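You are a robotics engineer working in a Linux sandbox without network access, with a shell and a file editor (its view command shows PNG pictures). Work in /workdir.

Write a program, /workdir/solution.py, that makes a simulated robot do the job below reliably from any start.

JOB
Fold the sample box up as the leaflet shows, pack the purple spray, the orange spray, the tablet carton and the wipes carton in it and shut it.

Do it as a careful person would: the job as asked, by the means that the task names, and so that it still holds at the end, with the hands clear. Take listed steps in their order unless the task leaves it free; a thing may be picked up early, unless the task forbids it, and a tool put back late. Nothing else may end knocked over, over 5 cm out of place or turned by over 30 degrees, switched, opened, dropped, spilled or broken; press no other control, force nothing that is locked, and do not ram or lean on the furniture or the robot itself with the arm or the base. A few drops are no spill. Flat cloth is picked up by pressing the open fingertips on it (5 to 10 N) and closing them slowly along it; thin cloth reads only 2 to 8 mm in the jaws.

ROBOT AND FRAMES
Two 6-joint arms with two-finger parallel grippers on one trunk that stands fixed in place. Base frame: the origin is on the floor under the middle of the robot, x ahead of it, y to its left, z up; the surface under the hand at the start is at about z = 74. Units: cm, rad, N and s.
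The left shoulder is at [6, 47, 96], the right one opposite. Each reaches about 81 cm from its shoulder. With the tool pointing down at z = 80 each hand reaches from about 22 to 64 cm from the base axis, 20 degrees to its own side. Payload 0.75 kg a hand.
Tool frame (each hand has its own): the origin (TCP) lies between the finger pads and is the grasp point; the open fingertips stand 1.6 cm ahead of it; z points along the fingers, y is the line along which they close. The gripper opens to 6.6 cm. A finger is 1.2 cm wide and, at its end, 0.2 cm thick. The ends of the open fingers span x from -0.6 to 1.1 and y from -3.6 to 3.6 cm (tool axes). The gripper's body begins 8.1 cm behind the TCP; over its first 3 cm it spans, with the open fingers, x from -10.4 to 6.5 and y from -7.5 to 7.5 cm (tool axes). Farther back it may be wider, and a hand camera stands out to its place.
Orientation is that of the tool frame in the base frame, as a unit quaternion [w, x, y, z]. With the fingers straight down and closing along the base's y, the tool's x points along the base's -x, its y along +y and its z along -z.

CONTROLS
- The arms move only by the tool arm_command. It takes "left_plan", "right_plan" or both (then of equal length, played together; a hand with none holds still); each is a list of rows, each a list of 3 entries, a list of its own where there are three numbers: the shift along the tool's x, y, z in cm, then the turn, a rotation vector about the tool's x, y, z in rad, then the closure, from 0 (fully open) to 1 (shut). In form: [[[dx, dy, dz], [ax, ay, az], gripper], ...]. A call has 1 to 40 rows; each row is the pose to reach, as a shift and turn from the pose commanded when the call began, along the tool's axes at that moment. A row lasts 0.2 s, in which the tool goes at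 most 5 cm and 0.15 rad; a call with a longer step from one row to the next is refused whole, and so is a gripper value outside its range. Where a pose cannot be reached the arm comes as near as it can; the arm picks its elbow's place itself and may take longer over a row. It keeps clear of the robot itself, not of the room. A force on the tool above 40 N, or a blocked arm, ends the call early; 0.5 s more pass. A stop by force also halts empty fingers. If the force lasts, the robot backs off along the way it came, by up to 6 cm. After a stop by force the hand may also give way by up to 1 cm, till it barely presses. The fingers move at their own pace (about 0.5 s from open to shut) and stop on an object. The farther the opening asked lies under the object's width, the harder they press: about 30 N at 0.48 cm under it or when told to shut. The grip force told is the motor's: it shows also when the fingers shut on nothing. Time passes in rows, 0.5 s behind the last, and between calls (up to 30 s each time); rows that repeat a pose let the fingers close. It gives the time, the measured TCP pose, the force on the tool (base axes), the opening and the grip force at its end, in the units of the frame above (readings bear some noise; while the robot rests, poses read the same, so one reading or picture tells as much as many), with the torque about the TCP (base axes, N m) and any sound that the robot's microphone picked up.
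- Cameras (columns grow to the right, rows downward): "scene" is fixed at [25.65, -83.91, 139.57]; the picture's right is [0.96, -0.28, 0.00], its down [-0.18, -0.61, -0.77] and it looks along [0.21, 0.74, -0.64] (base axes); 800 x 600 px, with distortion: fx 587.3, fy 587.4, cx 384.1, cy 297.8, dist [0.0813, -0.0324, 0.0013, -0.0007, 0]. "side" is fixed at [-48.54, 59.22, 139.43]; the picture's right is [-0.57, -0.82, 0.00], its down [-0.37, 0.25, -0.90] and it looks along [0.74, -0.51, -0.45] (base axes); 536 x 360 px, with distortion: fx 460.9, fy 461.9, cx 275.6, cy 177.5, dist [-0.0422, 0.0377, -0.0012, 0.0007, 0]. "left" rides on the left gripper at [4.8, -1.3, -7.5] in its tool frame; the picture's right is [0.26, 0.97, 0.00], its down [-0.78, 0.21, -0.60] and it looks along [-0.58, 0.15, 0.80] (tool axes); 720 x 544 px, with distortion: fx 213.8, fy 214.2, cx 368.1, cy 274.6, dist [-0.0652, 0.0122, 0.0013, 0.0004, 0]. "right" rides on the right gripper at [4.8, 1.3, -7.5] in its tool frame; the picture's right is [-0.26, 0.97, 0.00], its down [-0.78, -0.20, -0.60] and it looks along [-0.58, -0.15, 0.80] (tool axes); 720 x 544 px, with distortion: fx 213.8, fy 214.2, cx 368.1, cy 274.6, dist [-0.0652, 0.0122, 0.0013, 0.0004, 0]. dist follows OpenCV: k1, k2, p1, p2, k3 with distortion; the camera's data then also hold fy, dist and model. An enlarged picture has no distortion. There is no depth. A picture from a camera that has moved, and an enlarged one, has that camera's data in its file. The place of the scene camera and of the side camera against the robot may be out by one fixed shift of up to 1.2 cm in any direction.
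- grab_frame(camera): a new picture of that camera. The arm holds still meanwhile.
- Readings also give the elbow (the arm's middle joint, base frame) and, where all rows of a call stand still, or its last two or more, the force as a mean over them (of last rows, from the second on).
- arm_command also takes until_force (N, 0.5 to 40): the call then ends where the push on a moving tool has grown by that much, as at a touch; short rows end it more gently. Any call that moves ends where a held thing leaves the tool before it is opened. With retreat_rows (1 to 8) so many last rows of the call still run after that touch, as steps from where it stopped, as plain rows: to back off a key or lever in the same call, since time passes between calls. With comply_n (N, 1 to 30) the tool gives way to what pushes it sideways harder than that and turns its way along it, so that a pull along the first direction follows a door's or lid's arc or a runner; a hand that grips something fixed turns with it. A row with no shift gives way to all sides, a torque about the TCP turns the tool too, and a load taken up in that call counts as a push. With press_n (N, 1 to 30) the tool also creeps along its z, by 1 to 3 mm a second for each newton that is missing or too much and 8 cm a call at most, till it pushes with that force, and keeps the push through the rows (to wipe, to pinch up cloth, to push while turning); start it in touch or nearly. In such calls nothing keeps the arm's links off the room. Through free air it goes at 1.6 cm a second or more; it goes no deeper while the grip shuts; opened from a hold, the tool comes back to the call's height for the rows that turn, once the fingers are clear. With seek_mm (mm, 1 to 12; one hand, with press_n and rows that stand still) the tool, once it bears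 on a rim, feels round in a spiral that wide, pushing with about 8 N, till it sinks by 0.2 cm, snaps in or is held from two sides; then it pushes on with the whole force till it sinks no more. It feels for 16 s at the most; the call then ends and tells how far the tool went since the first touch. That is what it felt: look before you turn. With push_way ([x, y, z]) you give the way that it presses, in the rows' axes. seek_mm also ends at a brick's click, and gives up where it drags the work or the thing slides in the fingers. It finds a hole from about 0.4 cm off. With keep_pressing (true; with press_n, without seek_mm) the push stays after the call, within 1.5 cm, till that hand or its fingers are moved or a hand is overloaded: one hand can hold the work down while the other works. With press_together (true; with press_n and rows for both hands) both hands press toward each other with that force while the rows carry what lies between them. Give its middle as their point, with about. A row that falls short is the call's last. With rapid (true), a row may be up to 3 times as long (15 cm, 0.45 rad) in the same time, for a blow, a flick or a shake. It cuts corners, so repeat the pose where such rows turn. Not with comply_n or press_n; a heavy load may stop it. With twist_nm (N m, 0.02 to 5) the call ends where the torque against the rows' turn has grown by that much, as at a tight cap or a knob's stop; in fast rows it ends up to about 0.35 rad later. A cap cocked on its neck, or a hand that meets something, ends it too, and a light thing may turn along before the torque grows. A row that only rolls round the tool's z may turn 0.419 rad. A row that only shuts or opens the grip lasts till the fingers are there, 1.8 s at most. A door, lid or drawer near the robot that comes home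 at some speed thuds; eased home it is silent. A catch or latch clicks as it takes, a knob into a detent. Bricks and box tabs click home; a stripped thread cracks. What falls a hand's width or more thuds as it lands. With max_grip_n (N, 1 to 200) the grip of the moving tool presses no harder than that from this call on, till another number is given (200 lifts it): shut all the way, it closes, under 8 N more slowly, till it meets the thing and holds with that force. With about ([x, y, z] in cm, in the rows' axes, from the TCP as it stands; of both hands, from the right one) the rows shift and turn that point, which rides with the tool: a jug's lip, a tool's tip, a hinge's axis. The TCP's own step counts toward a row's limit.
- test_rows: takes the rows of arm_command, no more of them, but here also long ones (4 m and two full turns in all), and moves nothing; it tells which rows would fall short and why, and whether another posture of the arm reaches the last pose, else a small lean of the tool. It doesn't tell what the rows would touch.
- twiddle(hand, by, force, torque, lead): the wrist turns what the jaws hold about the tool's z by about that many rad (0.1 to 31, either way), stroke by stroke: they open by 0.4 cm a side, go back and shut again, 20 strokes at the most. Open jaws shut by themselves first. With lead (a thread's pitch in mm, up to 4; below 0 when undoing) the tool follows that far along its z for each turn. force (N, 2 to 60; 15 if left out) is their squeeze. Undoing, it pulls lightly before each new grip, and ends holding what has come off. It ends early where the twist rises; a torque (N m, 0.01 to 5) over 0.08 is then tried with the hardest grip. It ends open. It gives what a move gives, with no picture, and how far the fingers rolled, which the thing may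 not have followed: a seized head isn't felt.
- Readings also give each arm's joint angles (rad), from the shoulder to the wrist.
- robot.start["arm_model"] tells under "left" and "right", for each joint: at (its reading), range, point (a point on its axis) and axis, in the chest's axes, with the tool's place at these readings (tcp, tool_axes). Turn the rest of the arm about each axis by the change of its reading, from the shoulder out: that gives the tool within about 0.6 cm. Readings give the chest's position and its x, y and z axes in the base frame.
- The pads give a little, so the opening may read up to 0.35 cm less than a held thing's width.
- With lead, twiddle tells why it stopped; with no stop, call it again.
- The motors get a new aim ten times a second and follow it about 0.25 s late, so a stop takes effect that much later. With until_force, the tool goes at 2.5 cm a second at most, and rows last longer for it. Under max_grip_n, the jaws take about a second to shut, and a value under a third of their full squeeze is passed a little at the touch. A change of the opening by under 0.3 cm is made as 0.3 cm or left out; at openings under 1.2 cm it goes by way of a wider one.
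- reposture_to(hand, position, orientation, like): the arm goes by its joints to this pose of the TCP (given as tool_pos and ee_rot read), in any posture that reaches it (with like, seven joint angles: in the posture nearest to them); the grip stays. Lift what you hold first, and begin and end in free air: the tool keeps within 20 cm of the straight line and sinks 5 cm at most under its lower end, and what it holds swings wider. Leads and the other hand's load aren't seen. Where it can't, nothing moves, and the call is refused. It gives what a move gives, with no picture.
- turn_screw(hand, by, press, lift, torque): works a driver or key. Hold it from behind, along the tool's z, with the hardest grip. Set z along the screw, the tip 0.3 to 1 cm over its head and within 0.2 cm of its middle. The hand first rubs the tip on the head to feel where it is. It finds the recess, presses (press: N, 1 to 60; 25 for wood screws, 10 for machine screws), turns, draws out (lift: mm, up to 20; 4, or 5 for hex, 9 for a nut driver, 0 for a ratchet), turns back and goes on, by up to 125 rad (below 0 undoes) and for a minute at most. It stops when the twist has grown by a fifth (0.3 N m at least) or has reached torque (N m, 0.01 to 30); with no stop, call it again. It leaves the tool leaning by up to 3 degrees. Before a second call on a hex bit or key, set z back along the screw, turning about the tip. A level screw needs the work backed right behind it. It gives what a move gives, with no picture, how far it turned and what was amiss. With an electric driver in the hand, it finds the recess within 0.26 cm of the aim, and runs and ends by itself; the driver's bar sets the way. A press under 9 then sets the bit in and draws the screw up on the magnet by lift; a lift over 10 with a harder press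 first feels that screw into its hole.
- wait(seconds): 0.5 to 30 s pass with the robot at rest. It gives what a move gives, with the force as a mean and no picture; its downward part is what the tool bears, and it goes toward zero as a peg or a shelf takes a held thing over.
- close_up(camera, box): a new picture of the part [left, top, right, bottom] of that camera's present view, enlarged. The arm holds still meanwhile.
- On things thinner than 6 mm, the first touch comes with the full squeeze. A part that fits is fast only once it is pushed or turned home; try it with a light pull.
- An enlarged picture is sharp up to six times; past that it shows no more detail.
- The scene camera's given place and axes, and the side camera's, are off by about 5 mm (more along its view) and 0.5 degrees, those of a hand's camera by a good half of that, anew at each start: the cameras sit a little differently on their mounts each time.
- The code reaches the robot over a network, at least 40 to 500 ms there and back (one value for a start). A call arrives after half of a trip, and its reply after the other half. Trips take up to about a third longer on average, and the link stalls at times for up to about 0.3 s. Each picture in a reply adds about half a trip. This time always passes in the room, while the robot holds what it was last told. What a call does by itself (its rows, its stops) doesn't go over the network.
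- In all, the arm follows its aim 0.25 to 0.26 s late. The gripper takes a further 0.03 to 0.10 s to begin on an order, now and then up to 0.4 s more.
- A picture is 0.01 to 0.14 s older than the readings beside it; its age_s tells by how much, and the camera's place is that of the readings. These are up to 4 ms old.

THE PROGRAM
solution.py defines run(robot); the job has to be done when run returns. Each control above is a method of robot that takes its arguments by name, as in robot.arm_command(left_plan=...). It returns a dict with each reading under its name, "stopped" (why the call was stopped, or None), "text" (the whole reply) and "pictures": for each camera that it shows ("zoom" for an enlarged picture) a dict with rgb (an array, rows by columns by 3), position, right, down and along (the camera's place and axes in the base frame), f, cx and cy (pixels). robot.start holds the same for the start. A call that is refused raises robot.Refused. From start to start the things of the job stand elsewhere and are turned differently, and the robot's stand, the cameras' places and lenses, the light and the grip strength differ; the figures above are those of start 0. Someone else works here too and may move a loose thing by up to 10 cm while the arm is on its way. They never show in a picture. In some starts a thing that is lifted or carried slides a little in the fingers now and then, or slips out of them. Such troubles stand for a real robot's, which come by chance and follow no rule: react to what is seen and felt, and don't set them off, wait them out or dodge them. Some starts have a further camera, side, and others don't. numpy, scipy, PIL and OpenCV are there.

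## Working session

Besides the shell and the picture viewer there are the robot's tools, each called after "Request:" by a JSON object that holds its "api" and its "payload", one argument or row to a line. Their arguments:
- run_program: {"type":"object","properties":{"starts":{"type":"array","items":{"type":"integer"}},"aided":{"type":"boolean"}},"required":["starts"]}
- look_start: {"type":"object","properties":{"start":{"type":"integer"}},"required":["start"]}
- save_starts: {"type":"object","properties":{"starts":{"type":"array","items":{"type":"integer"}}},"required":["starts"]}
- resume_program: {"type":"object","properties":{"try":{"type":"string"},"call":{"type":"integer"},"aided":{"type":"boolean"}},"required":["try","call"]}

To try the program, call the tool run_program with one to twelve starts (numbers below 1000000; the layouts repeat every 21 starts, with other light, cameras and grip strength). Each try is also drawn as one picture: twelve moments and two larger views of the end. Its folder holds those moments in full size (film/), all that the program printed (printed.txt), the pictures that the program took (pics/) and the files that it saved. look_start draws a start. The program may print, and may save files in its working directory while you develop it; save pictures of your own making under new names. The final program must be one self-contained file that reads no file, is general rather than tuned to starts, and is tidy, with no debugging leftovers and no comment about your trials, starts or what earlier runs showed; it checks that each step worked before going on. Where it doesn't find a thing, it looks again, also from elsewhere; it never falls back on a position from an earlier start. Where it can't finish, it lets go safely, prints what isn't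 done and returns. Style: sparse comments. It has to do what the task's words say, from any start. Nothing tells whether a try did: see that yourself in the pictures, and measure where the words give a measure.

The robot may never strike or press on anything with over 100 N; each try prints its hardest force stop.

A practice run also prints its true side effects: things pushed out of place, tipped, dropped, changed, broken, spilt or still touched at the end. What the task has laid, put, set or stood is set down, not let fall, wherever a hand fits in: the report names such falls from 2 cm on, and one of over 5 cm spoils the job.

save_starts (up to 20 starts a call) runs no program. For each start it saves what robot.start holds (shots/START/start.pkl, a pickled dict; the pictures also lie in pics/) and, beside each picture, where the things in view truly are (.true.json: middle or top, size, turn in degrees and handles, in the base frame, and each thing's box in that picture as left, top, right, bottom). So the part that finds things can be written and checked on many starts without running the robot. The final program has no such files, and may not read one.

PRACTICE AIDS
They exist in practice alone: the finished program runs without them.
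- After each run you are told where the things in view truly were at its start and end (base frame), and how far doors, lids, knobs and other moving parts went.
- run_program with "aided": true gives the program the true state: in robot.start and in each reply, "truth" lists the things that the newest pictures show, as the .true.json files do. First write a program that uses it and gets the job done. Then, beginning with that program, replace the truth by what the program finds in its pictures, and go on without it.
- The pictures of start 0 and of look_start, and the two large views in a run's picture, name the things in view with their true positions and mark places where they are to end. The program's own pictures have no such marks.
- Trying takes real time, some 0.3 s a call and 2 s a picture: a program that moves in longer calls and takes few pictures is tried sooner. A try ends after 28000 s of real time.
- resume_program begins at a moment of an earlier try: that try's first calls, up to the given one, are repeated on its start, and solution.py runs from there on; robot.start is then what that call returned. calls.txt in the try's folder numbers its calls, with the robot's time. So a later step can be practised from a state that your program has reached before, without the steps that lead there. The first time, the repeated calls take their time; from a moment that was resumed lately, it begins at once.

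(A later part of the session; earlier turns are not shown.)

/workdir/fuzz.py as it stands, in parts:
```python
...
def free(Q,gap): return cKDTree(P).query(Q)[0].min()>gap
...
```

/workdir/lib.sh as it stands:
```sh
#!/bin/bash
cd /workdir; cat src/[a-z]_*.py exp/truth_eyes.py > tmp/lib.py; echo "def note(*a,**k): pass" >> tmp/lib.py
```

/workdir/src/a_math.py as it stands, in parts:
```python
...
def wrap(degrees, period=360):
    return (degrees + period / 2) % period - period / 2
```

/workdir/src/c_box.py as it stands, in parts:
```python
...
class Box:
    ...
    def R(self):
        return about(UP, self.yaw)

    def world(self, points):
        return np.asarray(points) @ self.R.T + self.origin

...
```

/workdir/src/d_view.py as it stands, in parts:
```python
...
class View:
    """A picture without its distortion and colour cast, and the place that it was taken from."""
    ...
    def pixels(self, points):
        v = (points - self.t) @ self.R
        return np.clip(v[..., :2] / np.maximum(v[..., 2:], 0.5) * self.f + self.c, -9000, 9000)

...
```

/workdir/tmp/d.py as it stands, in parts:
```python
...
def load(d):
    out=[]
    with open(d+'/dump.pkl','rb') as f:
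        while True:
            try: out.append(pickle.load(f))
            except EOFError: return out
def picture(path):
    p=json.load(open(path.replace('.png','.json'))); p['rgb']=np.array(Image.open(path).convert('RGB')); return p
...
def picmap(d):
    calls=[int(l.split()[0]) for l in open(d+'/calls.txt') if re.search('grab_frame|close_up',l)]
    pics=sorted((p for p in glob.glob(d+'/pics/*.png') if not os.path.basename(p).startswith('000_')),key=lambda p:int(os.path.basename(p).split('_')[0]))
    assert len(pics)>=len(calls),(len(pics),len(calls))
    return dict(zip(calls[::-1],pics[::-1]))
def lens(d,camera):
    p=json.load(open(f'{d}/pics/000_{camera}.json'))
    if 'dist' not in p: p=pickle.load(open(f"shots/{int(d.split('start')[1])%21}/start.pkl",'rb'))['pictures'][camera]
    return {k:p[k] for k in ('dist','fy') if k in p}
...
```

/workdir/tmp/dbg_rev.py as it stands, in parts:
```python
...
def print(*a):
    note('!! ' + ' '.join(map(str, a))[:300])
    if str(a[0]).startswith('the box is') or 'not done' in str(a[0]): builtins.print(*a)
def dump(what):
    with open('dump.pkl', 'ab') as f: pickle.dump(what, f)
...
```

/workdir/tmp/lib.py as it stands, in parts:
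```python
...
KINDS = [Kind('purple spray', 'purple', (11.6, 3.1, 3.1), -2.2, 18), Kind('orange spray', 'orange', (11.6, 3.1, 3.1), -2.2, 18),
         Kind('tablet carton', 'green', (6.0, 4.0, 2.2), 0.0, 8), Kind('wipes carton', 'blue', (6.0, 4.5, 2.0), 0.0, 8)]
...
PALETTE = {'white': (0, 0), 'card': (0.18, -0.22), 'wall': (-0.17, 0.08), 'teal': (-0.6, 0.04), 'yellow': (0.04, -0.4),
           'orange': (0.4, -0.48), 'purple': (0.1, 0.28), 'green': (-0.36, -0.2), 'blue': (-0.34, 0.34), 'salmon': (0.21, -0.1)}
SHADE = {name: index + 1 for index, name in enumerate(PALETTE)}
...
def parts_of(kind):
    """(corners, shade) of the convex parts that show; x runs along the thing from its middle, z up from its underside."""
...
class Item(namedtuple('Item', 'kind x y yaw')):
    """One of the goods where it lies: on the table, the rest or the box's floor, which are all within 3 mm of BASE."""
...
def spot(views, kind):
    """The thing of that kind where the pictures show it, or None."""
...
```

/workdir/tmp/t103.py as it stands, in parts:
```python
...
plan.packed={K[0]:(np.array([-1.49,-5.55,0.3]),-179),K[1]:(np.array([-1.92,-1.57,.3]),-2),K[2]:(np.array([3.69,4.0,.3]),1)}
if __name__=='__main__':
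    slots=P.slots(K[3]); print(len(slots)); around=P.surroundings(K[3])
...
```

Request:
{"api": "run_program", "payload": {
  "starts": [195,2023],
  "aided": true
}}

```text
start 195: the program ran to its end; ended at 2033 s after 1405 calls; force stops 2, the hardest at 40 N; side effects: none; picture: runs/133_start195/film.png
truly, at the start (base frame, cm): sample box middle [47.9, -7.4, 74.1], turned -165.0 degrees; purple spray middle [39.1, 17.7, 76.1], turned 92.0 degrees; sample box inside top [47.9, -7.5, 74.3], turned -165.0 degrees; orange spray middle [38.9, 24.1, 76.1], turned 92.0 degrees; tablet carton middle [71.8, 23.4, 75.1], turned 26.0 degrees; wipes carton middle [59.1, 24.7, 75.0], turned 72.0 degrees; sample box right front ear middle [33.4, -0.2, 74.1], turned to -0.0 degrees (shut 90.0, open 0.0); bottle rest middle [39.1, 20.9, 74.6], turned 92.0 degrees; sample box right side middle [36.3, -10.6, 74.1], turned to 0.0 degrees (shut 90.0, open 0.0); sample box front wall middle [45.1, 2.8, 74.1], turned to -0.0 degrees (shut 90.0, open 0.0); sample box wall top middle [44.4, 5.5, 74.1], turned to -0.0 degrees (shut 90.0, open 0.0); sample box inner wall middle [43.7, 8.1, 74.1], turned to 0.0 degrees (shut 90.0, open 0.0); sample box right back ear middle [39.1, -20.7, 74.1], turned to 0.0 degrees (shut 90.0, open 0.0); sample box back wall middle [50.7, -17.6, 74.1], turned to -0.0 degrees (shut 90.0, open 0.0); sample box left front ear middle [56.7, 6.2, 74.1], turned to -0.0 degrees (shut 90.0, open 0.0); sample box left side middle [59.5, -4.2, 74.1], turned to 0.0 degrees (shut 90.0, open 0.0)
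truly, at the end (base frame, cm): sample box middle [35.7, 2.3, 74.1], turned -145.0 degrees; purple spray middle [39.0, 18.1, 76.1], turned 91.0 degrees; sample box inside top [35.8, 2.2, 74.3], turned -145.0 degrees; orange spray middle [38.9, 24.5, 76.1], turned 91.0 degrees; tablet carton middle [71.8, 23.4, 75.1], turned 26.0 degrees; wipes carton middle [59.1, 24.7, 75.0], turned 72.0 degrees; sample box right lid wing middle [38.9, -18.3, 81.5], turned to 89.3 degrees (shut 90.0, open 0.0); bottle rest middle [39.0, 21.3, 74.6], turned 91.0 degrees; sample box lid flap middle [50.8, -19.3, 85.1], turned to 54.9 degrees (shut 90.0, open 0.0); sample box wall top middle [31.2, 8.8, 79.0], turned to 79.5 degrees (shut 90.0, open 0.0); sample box front wall middle [31.0, 9.0, 76.6], turned to 89.5 degrees (shut 90.0, open 0.0); sample box inner wall middle [31.4, 8.4, 76.7], turned to 99.5 degrees (shut 90.0, open 0.0); sample box lid middle [46.8, -13.5, 79.8], turned to -0.7 degrees (shut 90.0, open 0.0); sample box right back ear middle [34.4, -8.0, 76.6], turned to 92.0 degrees (shut 90.0, open 0.0); sample box right side middle [27.8, -3.2, 76.6], turned to 89.6 degrees (shut 90.0, open 0.0); sample box left side middle [43.6, 7.9, 76.6], turned to 89.1 degrees (shut 90.0, open 0.0)
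truly, parts that move: sample box right front ear turns from 90 (shut) to 0 (open) degrees: -0 at the start, -78.2 to 170.7 on the way, 89.6 at the end; sample box right side turns from 90 (shut) to 0 (open) degrees: 0 at the start, 0 to 160.9 on the way, 89.6 at the end; sample box front wall turns from 90 (shut) to 0 (open) degrees: -0 at the start, -0 to 90.7 on the way, 89.5 at the end; sample box wall top turns from 90 (shut) to 0 (open) degrees: -0 at the start, -0 to 97.7 on the way, 79.5 at the end; sample box inner wall turns from 90 (shut) to 0 (open) degrees: 0 at the start, 0 to 110.3 on the way, 99.5 at the end; sample box right back ear turns from 90 (shut) to 0 (open) degrees: 0 at the start, -78.1 to 172 on the way, 92 at the end; sample box back wall turns from 90 (shut) to 0 (open) degrees: -0 at the start, -0.4 to 27.2 on the way, 27.1 at the end; sample box left front ear turns from 90 (shut) to 0 (open) degrees: -0 at the start, -78.9 to 172 on the way, 89.6 at the end
the purple spray is not to be seen; not done: packing it, shutting it

start 2023: the program ran to its end; ended at 1640 s after 1537 calls; force stops 3, the hardest at 40 N; side effects: none; picture: runs/133_start2023/film.png
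truly, at the start (base frame, cm): sample box middle [42.3, -9.8, 74.1], turned -173.0 degrees; purple spray middle [33.7, 25.0, 76.1], turned -65.0 degrees; sample box inside top [42.3, -10.0, 74.3], turned -173.0 degrees; orange spray middle [36.3, 19.2, 76.1], turned -65.0 degrees; tablet carton middle [48.7, 27.0, 75.1], turned -71.0 degrees; wipes carton middle [53.9, 17.4, 75.0], turned -116.0 degrees; sample box right side middle [30.3, -11.2, 74.1], turned to 0.0 degrees (shut 90.0, open 0.0); sample box right front ear middle [29.1, -0.5, 74.1], turned to -0.0 degrees (shut 90.0, open 0.0); sample box front wall middle [41.1, 0.7, 74.1], turned to -0.0 degrees (shut 90.0, open 0.0); sample box wall top middle [40.8, 3.4, 74.1], turned to -0.0 degrees (shut 90.0, open 0.0); sample box inner wall middle [40.5, 6.1, 74.1], turned to 0.0 degrees (shut 90.0, open 0.0); bottle rest middle [34.9, 22.1, 74.6], turned -65.0 degrees; sample box right back ear middle [31.6, -21.6, 74.1], turned to 0.0 degrees (shut 90.0, open 0.0); sample box back wall middle [43.5, -20.3, 74.1], turned to -0.0 degrees (shut 90.0, open 0.0); sample box left side middle [54.3, -8.4, 74.1], turned to 0.0 degrees (shut 90.0, open 0.0); sample box left front ear middle [53.0, 2.3, 74.1], turned to -0.0 degrees (shut 90.0, open 0.0)
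truly, at the end (base frame, cm): sample box middle [35.0, 2.5, 74.1], turned 179.0 degrees; purple spray middle [34.6, -3.3, 75.9], turned -93.0 degrees; orange spray middle [35.2, -0.2, 75.9], turned 87.0 degrees; tablet carton middle [31.4, 4.6, 75.4], turned -90.0 degrees; bottle rest middle [34.6, 22.7, 74.6], turned -66.0 degrees; sample box wall top middle [35.1, 10.4, 79.0], turned to 79.7 degrees (shut 90.0, open 0.0); sample box front wall middle [35.1, 10.7, 76.6], turned to 89.5 degrees (shut 90.0, open 0.0); sample box inner wall middle [35.1, 10.0, 76.7], turned to 99.3 degrees (shut 90.0, open 0.0); sample box lid flap middle [35.0, 9.6, 76.4], turned to 86.1 degrees (shut 90.0, open 0.0); sample box left front ear middle [41.8, 10.3, 76.6], turned to 89.6 degrees (shut 90.0, open 0.0); sample box right back ear middle [27.9, -5.2, 76.6], turned to 89.5 degrees (shut 90.0, open 0.0); sample box back wall middle [34.9, -5.7, 76.6], turned to 88.4 degrees (shut 90.0, open 0.0); sample box right side middle [25.3, 2.6, 76.6], turned to 89.5 degrees (shut 90.0, open 0.0); folded teal t-shirt middle [47.6, -62.0, 76.9], turned -89.0 degrees; sample box right lid wing middle [25.8, 2.2, 76.8], turned to 90.0 degrees (shut 90.0, open 0.0); folded teal t-shirt middle [47.2, -61.8, 74.9], turned -91.0 degrees
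truly, parts that move: sample box right side turns from 90 (shut) to 0 (open) degrees: 0 at the start, 0 to 161.2 on the way, 89.5 at the end; sample box right front ear turns from 90 (shut) to 0 (open) degrees: -0 at the start, -78.9 to 172 on the way, 89.6 at the end; sample box front wall turns from 90 (shut) to 0 (open) degrees: -0 at the start, -1.9 to 90.6 on the way, 89.5 at the end; sample box wall top turns from 90 (shut) to 0 (open) degrees: -0 at the start, -0 to 97.4 on the way, 79.7 at the end; sample box inner wall turns from 90 (shut) to 0 (open) degrees: 0 at the start, 0 to 110 on the way, 99.3 at the end; sample box right back ear turns from 90 (shut) to 0 (open) degrees: 0 at the start, -78.9 to 172 on the way, 89.5 at the end; sample box back wall turns from 90 (shut) to 0 (open) degrees: -0 at the start, -0.2 to 90.5 on the way, 88.4 at the end; sample box left side turns from 90 (shut) to 0 (open) degrees: 0 at the start, 0 to 150.7 on the way, 89.5 at the end
the box is folded, packed and shut
```

```bash
cd /workdir; grep -n "register\|surveyed\|left \[" runs/133_start195/log.txt | cut -c1-170 | sed -n '1,60p' | awk '{printf "%s | ", $0} END {print ""}' | cut -c1-2500; grep -c look runs/133_start195/log.txt; grep "BAD\|LOST\|!!" runs/133_start195/log.txt | cut -c1-200; tail -25 runs/133_start195/log.txt | cut -c1-200; ls runs/133_start195/pics/*.png | wc -l;  ls runs/133_start2023/pics/*.png | wc -l; ls -t runs/133_start195/pics/*.png | sort -t/ -k4 -n | tail -30 | xargs -n1 basename | tr '\n' ' '
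```

```text
2:   1    0    register 455 0.21 | 3:   5    6    register 518 0.24 | 4:   6    6    register 790 0.99 | 5:  10   13    register 779 0.96 | 6:  14   18    register 671 0.11 | 7:  18   23    register 584 0.10 | 8:  22   30    register 635 0.09 | 9:  26   36    register 768 0.07 | 10:  30   42    register 750 0.00 | 11:  34   47    register 685 0.00 | 12:  38   52    register 1005 0.39 | 13:  42   58    register 733 0.06 | 14:  46   64    register 1020 0.26 | 15:  50   70    register 780 0.09 | 16:  54   75    register 107 0.00 | 17:  58   79    register 807 0.83 | 18:  62   83    register 840 0.90 | 19:  66   88    register 720 0.57 | 20:  70   93    register 1210 0.94 | 21:  74   98    register 661 0.70 | 22:  78  103    register 498 0.90 | 23:  82  108    register 1215 0.95 | 24:  86  114    register 872 0.78 | 25:  90  119    register 795 0.90 | 26:  94  124    register 765 0.91 | 27:  98  130    register 950 0.96 | 28: 102  135    register 823 0.78 | 29: 106  140    register 608 0.78 | 30: 110  145    register 757 0.99 | 31: 114  150    register 623 0.85 | 32: 118  154    register 916 0.79 | 33: 122  159    register 868 0.96 | 34: 126  164    register 656 0.65 | 35: 130  169    register 749 0.61 | 36: 134  177    register 629 0.90 | 37: 138  182    register 744 0.89 | 38: 142  187    register 828 0.79 | 39: 146  192    register 1059 0.90 | 40: 150  197    register 900 0.85 | 41: 154  204    register 1043 0.91 | 42: 158  211    register 695 0.86 | 43: 165  225    register 998 1.00 | 44: 169  231    register 1020 0.92 | 45: 173  237    register 767 0.98 | 46: 177  243    register 680 1.00 | 47: 181  250    register 895 1.00 | 48: 187  260    register 749 1.00 | 49: 191  266    register 1172 0.99 | 50: 195  271    register 682 1.00 | 51: 199  278    register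 440 0.99 | 52: 203  284    register 1240 0.99 | 53: 207  289    register 1146 0.99 | 54: 213  301    register 2469 1.00 | 55: 214  301    register 1498 1.00 | 56: 214  301 surveyed (48.1,-7.2,15)  15.03 edge 30.0 fixed ['scene', 'side'] n [16, 13] misfit 1.59 | (47.9,-7.4,15)  | 57: 214  301    left [ 1.34  0.16 -0.02 -4.04 -1.2   0.4   0.12 -0.12  0.37  0.33  0.17 -0.04 -0.01 -0.13 -0.12 -0.43  0.16  0.01] | 
58
 625  879 !! stopped in row 23 (right hand): the force on the tool passed its limit at 40 N, of 24
1273 1830 !! stopped in row 6 (right hand): the force on the tool passed its limit at 40 N, of 9
1394 2016 !! the purple spray is not to be seen; not done: packing it, shutting it
1231 1773    look 2 [ 0.08  0.08 -0.28] {'rim': -6} | (37.4,-0.4,35) flap=22
1237 1782    look 1 [ 0.03  0.05 -0.21] {'rim': -6} | (37.4,-0.4,35) 
1240 1785 stroke right flap (3, 12, -1) plan 86 peak 33 dip -3.0
1244 1790    miss right -0.10 [-0.07 -0.28]
1248 1798   op 3.53(4.20) 2N | (37.4,-0.3,35) flap=93
1254 1803    look 2 [ 0.15  0.06 -0.67] {'rim': -6} | (37.0,0.3,35) flap=48
1260 1812    look 1 [ 0.04  0.03 -0.59] {'rim': -6} | (37.0,0.3,35) 
1263 1815 stroke right flap (3, 12, -1) plan 113 peak 30 dip -3.0
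1267 1820    miss right -0.07 [-0.14 -0.07]
1273 1830 !! stopped in row 6 (right hand): the force on the tool passed its limit at 40 N, of 9
1281 1840    look 2 [ 0.1   0.04 -0.64] {'rim': -5, 'inner': 4} | (35.8,2.4,35) flap=55
1290 1854    look 1 [ 0.06 -0.04 -0.29] {'rim': -5, 'inner': 4} | (35.8,2.4,35) 
1293 1858 straighten left side+
1299 1866   eased | (35.7,2.4,35) side+=89 side-=90 wing+=89 wing-=93
1301 1866    look 2 [ 0.08  0.1  -0.2 ] {'rim': -6} | (35.7,2.4,35) side+=89
1310 1882    look 1 [ 0.12  0.01 -0.51] {'rim': -5, 'inner': 4} | (35.7,2.4,35) 
1313 1885 straighten right side-
1319 1893   eased | (35.7,2.2,35) side+=89 side-=90 wing+=89 wing-=93
1321 1893    look 2 [ 0.04  0.13 -0.55] {'rim': -6, 'inner': 4} | (35.7,2.2,35) side-=90
1335 1930    look 1 [ 0.07  0.09 -0.8 ] {'rim': -6, 'inner': 4} | (35.7,2.2,35) 
1341 1942 lift right ('-', 1, 78, 24)
1345 1946    miss left 0.01 [-0.22 -0.05]
1353 1960   top op 0.23 | (35.7,2.2,34) back=-0 lid=0 rear ear+=89 rear ear-=92 wing+=89 wing-=90
1363 1970    look 2 [ 0.04  0.18 -0.53] {'rim': -6, 'inner': 4} | (35.7,2.3,35) back=27 lid=-1
1394 2016 !! the purple spray is not to be seen; not done: packing it, shutting it
299
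335
1307_scene.png 1308_left.png 1312_right.png 1332_right.png 1333_zoom.png 1334_scene.png 1335_left.png 1342_left.png 1352_left.png 1353_zoom.png 1354_scene.png 1355_left.png 1362_right.png 1372_right.png 1373_zoom.png 1374_scene.png 1375_left.png 1387_right.png 1414_right.png 1415_zoom.png 1416_right.png 1417_scene.png 1418_side.png 1419_left.png 1423_left.png 1430_left.png 1434_left.png 1438_left.png 1442_left.png 1446_left.png 
```

```bash
cd /workdir; python3 - <<'E'
from PIL import Image
d='runs/133_start195/pics/'
names=['1417_scene','1418_side','1416_right','1419_left','1423_left','1430_left','1434_left','1438_left','1442_left']
W=Image.new('RGB',(3*680,3*510))
for i,n in enumerate(names):
    W.paste(Image.open(d+n+'.png').convert('RGB').resize((680,510)),((i%3)*680,(i//3)*510))
W.save('tmp/m.png')
E
cat tmp/d.py; cat mkres.py; cat tmp/body_repack.py; cat src/l_job.py
```

```text
from tmp.lib import *
import pickle,sys,json,os,glob,re
from PIL import Image
np.set_printoptions(precision=2,suppress=True,linewidth=160)
def load(d):
    out=[]
    with open(d+'/dump.pkl','rb') as f:
        while True:
            try: out.append(pickle.load(f))
            except EOFError: return out
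def picture(path):
    p=json.load(open(path.replace('.png','.json'))); p['rgb']=np.array(Image.open(path).convert('RGB')); return p
import functools as _f
@_f.cache
def picmap(d):
    calls=[int(l.split()[0]) for l in open(d+'/calls.txt') if re.search('grab_frame|close_up',l)]
    pics=sorted((p for p in glob.glob(d+'/pics/*.png') if not os.path.basename(p).startswith('000_')),key=lambda p:int(os.path.basename(p).split('_')[0]))
    assert len(pics)>=len(calls),(len(pics),len(calls))
    return dict(zip(calls[::-1],pics[::-1]))
def lens(d,camera):
    p=json.load(open(f'{d}/pics/000_{camera}.json'))
    if 'dist' not in p: p=pickle.load(open(f"shots/{int(d.split('start')[1])%21}/start.pkl",'rb'))['pictures'][camera]
    return {k:p[k] for k in ('dist','fy') if k in p}
def view_of(d,r):
    path=picmap(d)[r['call']] if r['call'] else f"{d}/pics/000_{r['camera']}.png"
    p=picture(path)
    if 'zoom' not in path:
        assert r['camera'] in path,(path,r['camera'],r['call'])
        p.update(lens(d,r['camera']))
    v=View(p,r['white'],r['R'],r['t'],r['parts']); v.slack=r['slack']; v.path=path
    return v
"""mkres.py RUN_DIR body.py : solution.py that restores the survey's results and runs body(folder, packer, eyes)"""
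import sys,subprocess,base64,pickle,json
from tmp.d import *
d='runs/'+sys.argv[1]
S=[e for e in load(d) if e['what']=='survey'][0]
lens={os.path.basename(p)[4:-4]:picture(p) for p in sorted(glob.glob(d+'/pics/000_*.png'))}
start=pickle.load(open(f"shots/{int(sys.argv[1].split('start')[1])%21}/start.pkl",'rb'))
white={c:white_of(p).tolist() for c,p in lens.items()}
mount={}
for hand in HANDS:
    R,p=Rotation.from_quat(np.roll(start[hand+'_ee_rot'],-1)).as_matrix(),start['pictures'][hand]
    mount[hand]=((R.T@camera_axes(p)).tolist(),(np.subtract(p['position'],start[hand+'_tool_pos'])@R).tolist())
st=dict(lens={c:dict(f=p['f'],cx=p['cx'],cy=p['cy'],shape=p['rgb'].shape) for c,p in lens.items()},white=white,mount=mount,
        errors={h:v.tolist() for h,v in S['errors'].items()},fixed={c:(R.tolist(),t.tolist()) for c,(R,t) in S['fixed'].items()},
        home=[float(S['home'][k]) for k in('x','y','yaw')],true=[float(S['truth'][k]) for k in('x','y','yaw')],edge=float(S['edge']))
open('tmp/res_tail.py','w').write(f'\nSTATE = {st!r}\n'+open('exp/resume.py').read()+open(sys.argv[2]).read())
subprocess.run(['./b.sh','tmp/res_tail.py'])
def body(folder, packer, eyes):
    plan = eyes.plan
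    eyes.rest = {KINDS[0]: Item(KINDS[0], 37.3, 22.3, 87).points(), KINDS[1]: Item(KINDS[1], 43.4, 22, 87).points()}
    b = plan.box; plan.box = Box(b.x - 0.2, b.y + 1.2, b.yaw, b.angles).folded({'wing+': 88, 'wing-': 90, 'flap': 60, 'fore ear+': 90, 'fore ear-': 90})
    for kind in KINDS: packer.check(kind, 'left')
    packer.chosen = ('left', DOWN); folder.tabs_home = True
    packer.see('left')
    packer.pack()
    folder.shut()
    print('the box is folded, packed and shut')
# ---------------------------------------------------------------- the job

def give_up(packer):
    """Set down what is held and take both hands off the work."""
    try:
        if packer.held and packer.has(*packer.held[:2]):
            packer.put(in_box=False)
        for hand in HANDS if packer.plan.box else ():
            packer.get_clear(hand)
            packer.plan.park(hand)
    except Trouble as why:
        print(why)


def run(robot):
    eyes = Eyes(Planner(Body(robot)))
    folder, packer = Folder(eyes), Packer(eyes)
    steps = [('finding the box', eyes.survey), ('folding it', folder.fold), ('packing it', packer.pack), ('shutting it', folder.shut)]
    for index, (_, step) in enumerate(steps):
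        try:
            step()
        except Exception as why:
            import traceback; note('CRASH ' + traceback.format_exc()) if not isinstance(why, Trouble) else 0 #DEBUG
            print(f"{why}; not done: {', '.join(name for name, _ in steps[index:])}")
            return give_up(packer)
    print('the box is folded, packed and shut')
```

View /workdir/tmp/m.png

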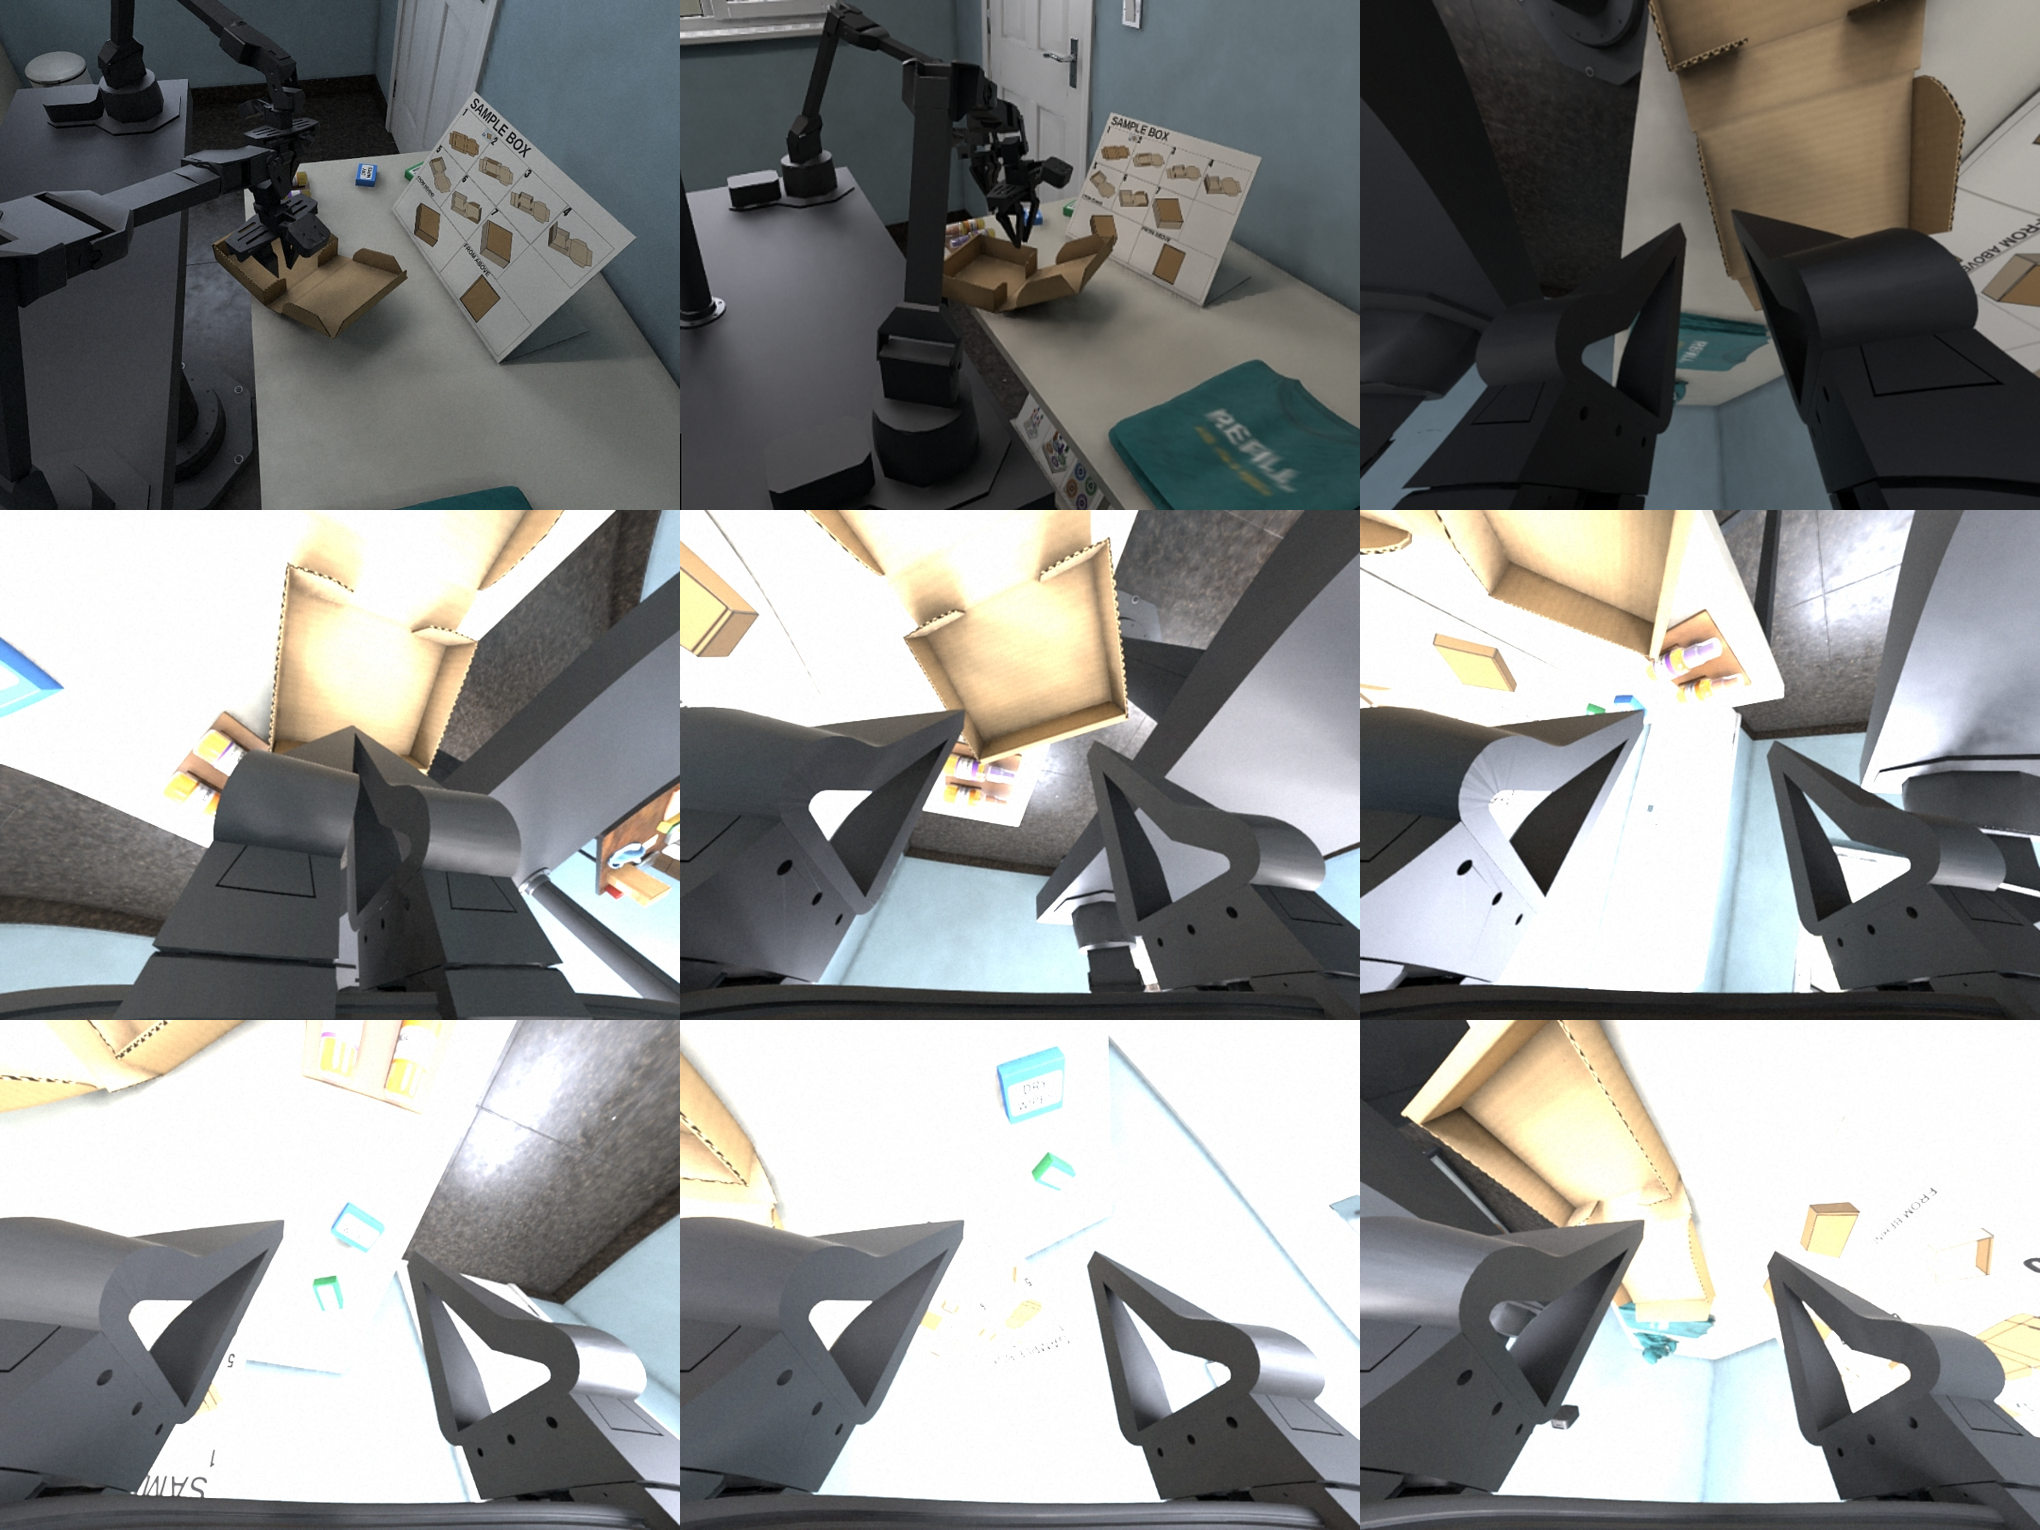

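```bash
cd /workdir; ./lib.sh; cat > tmp/bpal.py <<'E'
from tmp.d import *
import tmp.lib as L
d='runs/133_start195'
D=load(d)
rec={}
for e in D:
    for r in e.get('views',[]):
        if r['camera']=='left' and r['call']: rec[r['call']]=r
print(len(rec))
TR=[Item(KINDS[0],39.25,18.1,181.5),Item(KINDS[1],39.1,24.5,181.5),Item(KINDS[2],72.0,23.6,26),Item(KINDS[3],59.3,24.9,72)]
def bview(r):
    path=picmap(d)[r['call']]; p=picture(path)
    if 'zoom' in path: return None
    p.update(lens(d,'left')); v=View(p,r['white'],r['R'],r['t'],r['parts'],True); v.path=path; return v
def drawn_of(v,item):
    drawn=np.zeros(v.free.shape,'u1')
    if (item.origin-v.t)@v.R[:,2]<6: return drawn
    for c,s in sorted(((item.world(c),s) for c,s in parts_of(item.kind)),key=lambda p:-np.linalg.norm(p[0].mean(0)-v.t)):
        cv2.fillConvexPoly(drawn,cv2.convexHull((v.pixels(c)*16).astype('i4')),s,shift=4)
    return drawn
if __name__=='__main__':
    crops=[];cols={}
    for call,r in sorted(rec.items()):
        v=bview(r)
        if v is None: continue
        for it in TR:
            dr=drawn_of(v,it)
            if (dr>0).sum()>1200 and v.free[dr>0].mean()>0.9:
                ys,xs=np.nonzero(dr); 
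                if xs.min()<3 or ys.min()<3 or xs.max()>716 or ys.max()>540: continue
                c=(np.clip(v.rgb[max(ys.min()-8,0):ys.max()+8,max(xs.min()-8,0):xs.max()+8],0,1)*255).astype('u1')
                crops.append((KINDS.index(it.kind),call,c))
                f=np.log(v.rgb+0.1)
                for s in np.unique(dr)[1:]:
                    m=dr==s
                    cols.setdefault((it.kind.colour,list(PALETTE)[s-1]),[]).append(np.c_[f[m][:,0]-f[m][:,1],f[m][:,2]-f[m][:,1]])
    for k,v in cols.items():
        a=np.vstack(v); print(k,len(v),np.percentile(a[:,0],[15,50,85]),np.percentile(a[:,1],[15,50,85]))
    W=np.full((4*160,12*160,3),128,'u1')
    for k in range(4):
        cs=[c for c in crops if c[0]==k]; cs=cs[::max(1,len(cs)//12)][:12]
        for j,(_,call,c) in enumerate(cs):
            s=156/max(c.shape); c=cv2.resize(c,None,fx=s,fy=s); W[k*160:k*160+c.shape[0],j*160:j*160+c.shape[1]]=c
    Image.fromarray(W).save('tmp/m.png')
    pickle.dump([(k,call) for k,call,_ in crops],open('tmp/bcases.pkl','wb')); print(len(crops))
E
time PYTHONPATH=$PYTHONPATH:. python3 tmp/bpal.py
```

```text
73
('green', 'white') 4 [-0.05 -0.    0.  ] [-0.    0.    0.05]
('green', 'green') 4 [-0.55 -0.24 -0.01] [-0.32 -0.05  0.  ]
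('purple', 'white') 2 [-0.    0.    0.06] [-0.05 -0.    0.01]
('purple', 'yellow') 2 [0.   0.04 0.09] [-0.55 -0.32 -0.07]
('purple', 'purple') 2 [0.   0.07 0.21] [-0.    0.07  0.23]
('orange', 'white') 2 [-0.    0.    0.08] [-0.06 -0.    0.02]
('orange', 'yellow') 2 [-0.    0.02  0.11] [-0.61 -0.39 -0.15]
('orange', 'orange') 2 [0.   0.13 0.35] [-0.57 -0.37 -0.14]
('orange', 'salmon') 2 [0.   0.08 0.2 ] [-0.13 -0.06 -0.01]
('blue', 'white') 2 [-0.1 -0.   0. ] [-0.  0.  0.]
('blue', 'blue') 2 [-0.39 -0.31 -0.06] [-0.    0.    0.04]
10
real	0m5.311s
user	0m5.332s
sys	0m0.247s
```

View /workdir/tmp/m.png

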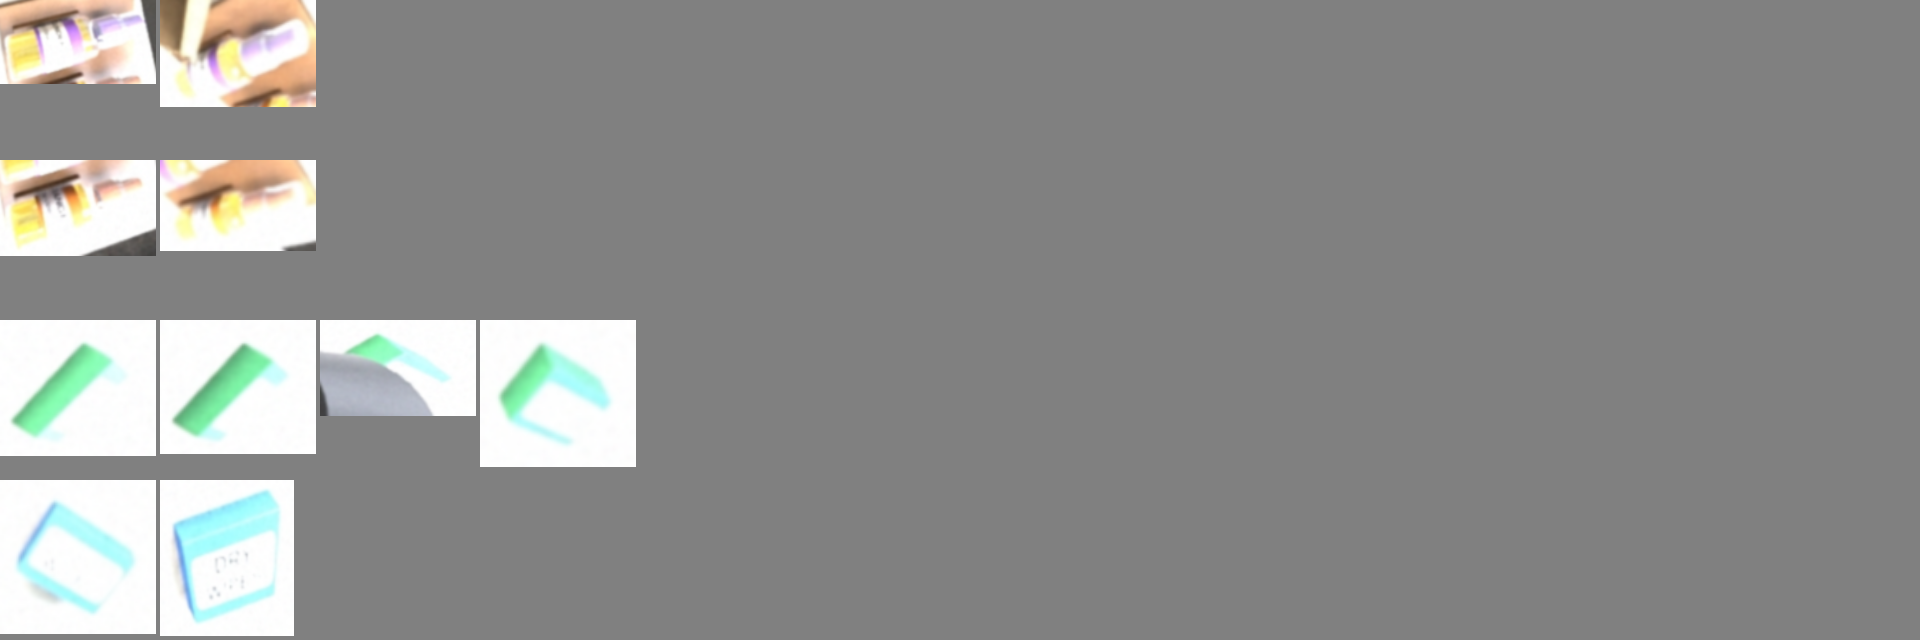

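```bash
cd /workdir; cat > tmp/bsim.py <<'E'
from tmp.d import *
import tmp.lib as L, time
rng=np.random.default_rng(0)
cases=[]
for d in ['runs/133_start2023','runs/127_start129','runs/127_start134','runs/127_start142']:
    for e in load(d):
        if e['what']=='spot' and e['got'] and len(e['views'])==1 and e['views'][0]['camera']=='left' and e['true']:
            cases.append((d,e))
cases=cases[::2]
print(len(cases))
views=[]
for d,e in cases:
    r=e['views'][0]; path=picmap(d)[r['call']]; p=picture(path); p.update(lens(d,'left'))
    g=rng.uniform(360,460)/np.mean(r['white'])*np.mean(r['white'])/r['white']*[1.02,1,0.98]
    p['rgb']=np.clip(cv2.GaussianBlur(p['rgb'].astype('f4'),(0,0),0.6)*g,0,255).astype('u1')
    views.append((e['kind'],e['got'],p,r))
pickle.dump(views,open('tmp/bviews.pkl','wb'))
E
PYTHONPATH=$PYTHONPATH:. python3 tmp/bsim.py; cat > tmp/bev.py <<'E'
from tmp.d import *
import tmp.lib as L, time
views=pickle.load(open('tmp/bviews.pkl','rb'))
PAL={'white': (0, 0), 'card': (0.14, -0.2), 'wall': (-0.12, 0.01), 'teal': (-0.9, 0), 'yellow': (0.02, -0.4),
           'orange': (0.28, -0.55), 'purple': (0.08, 0.12), 'green': (-0.4, -0.2), 'blue': (-0.3, 0.05), 'salmon': (0.1, -0.06)}
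mode=sys.argv[1]
def shades(v):
    red, green, blue = np.moveaxis(np.log(v.rgb + 0.1), 2, 0)
    nearest = np.argmin([(red - green - a) ** 2 + (blue - green - b) ** 2 for a, b in PAL.values()], axis=0) + 1
    s=(nearest * (v.free > 0.5) * (v.rgb.max(2) > 0.6)).astype('u1')
    if mode=='b': s[(s==SHADE['white'])&(v.rgb.min(2)>0.98)]=0
    return s
res={}
for kind,got,p,r in views:
    K=[k for k in KINDS if k.name==kind][0]
    v=View(p,np.full(3,255.0),r['R'],r['t'],r['parts'],True)
    if mode!='o': v.shades=shades(v)
    it=spot([v],K)
    res.setdefault(kind,[]).append('-' if not it else f'{np.hypot(it.x-got[0],it.y-got[1]):.1f}/{abs(wrap(it.yaw-got[2],360 if it.round else 180)):.0f}')
for k,v in res.items(): print(k,*v)
E
for m in a b; do PYTHONPATH=$PYTHONPATH:. python3 tmp/bev.py $m > tmp/bev_$m.txt 2>&1 & done; wait; cat tmp/bev_a.txt tmp/bev_b.txt
```

```text
37
purple spray 0.3/1 0.2/4 - 0.1/2 0.1/2 0.0/0 0.0/3 0.2/2
orange spray 0.2/3 0.3/4 0.2/3 0.3/3 0.1/1 0.2/2 0.2/2 - 0.3/3 0.3/4 0.2/2
tablet carton 0.1/2 0.1/0 0.2/5 0.1/0 0.0/0 0.1/1 0.1/3
wipes carton 0.1/3 0.0/2 0.0/0 0.9/79 0.0/2 0.0/1 0.0/2 0.0/3 0.1/2 0.0/4 0.1/2
purple spray 0.5/2 0.1/2 0.0/1 0.1/1 0.1/2 0.0/0 0.0/0 0.2/2
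orange spray 0.0/3 0.3/4 0.2/3 0.3/3 0.4/5 0.3/3 0.2/2 - 0.4/4 0.3/3 0.1/2
tablet carton 0.2/3 0.2/4 0.1/9 1.1/1 0.0/0 0.1/0 0.1/2
wipes carton 0.1/1 0.1/0 0.1/0 1.8/5 1.0/1 0.1/2 0.1/0 0.1/1 0.3/1 1.2/2 1.8/1
```

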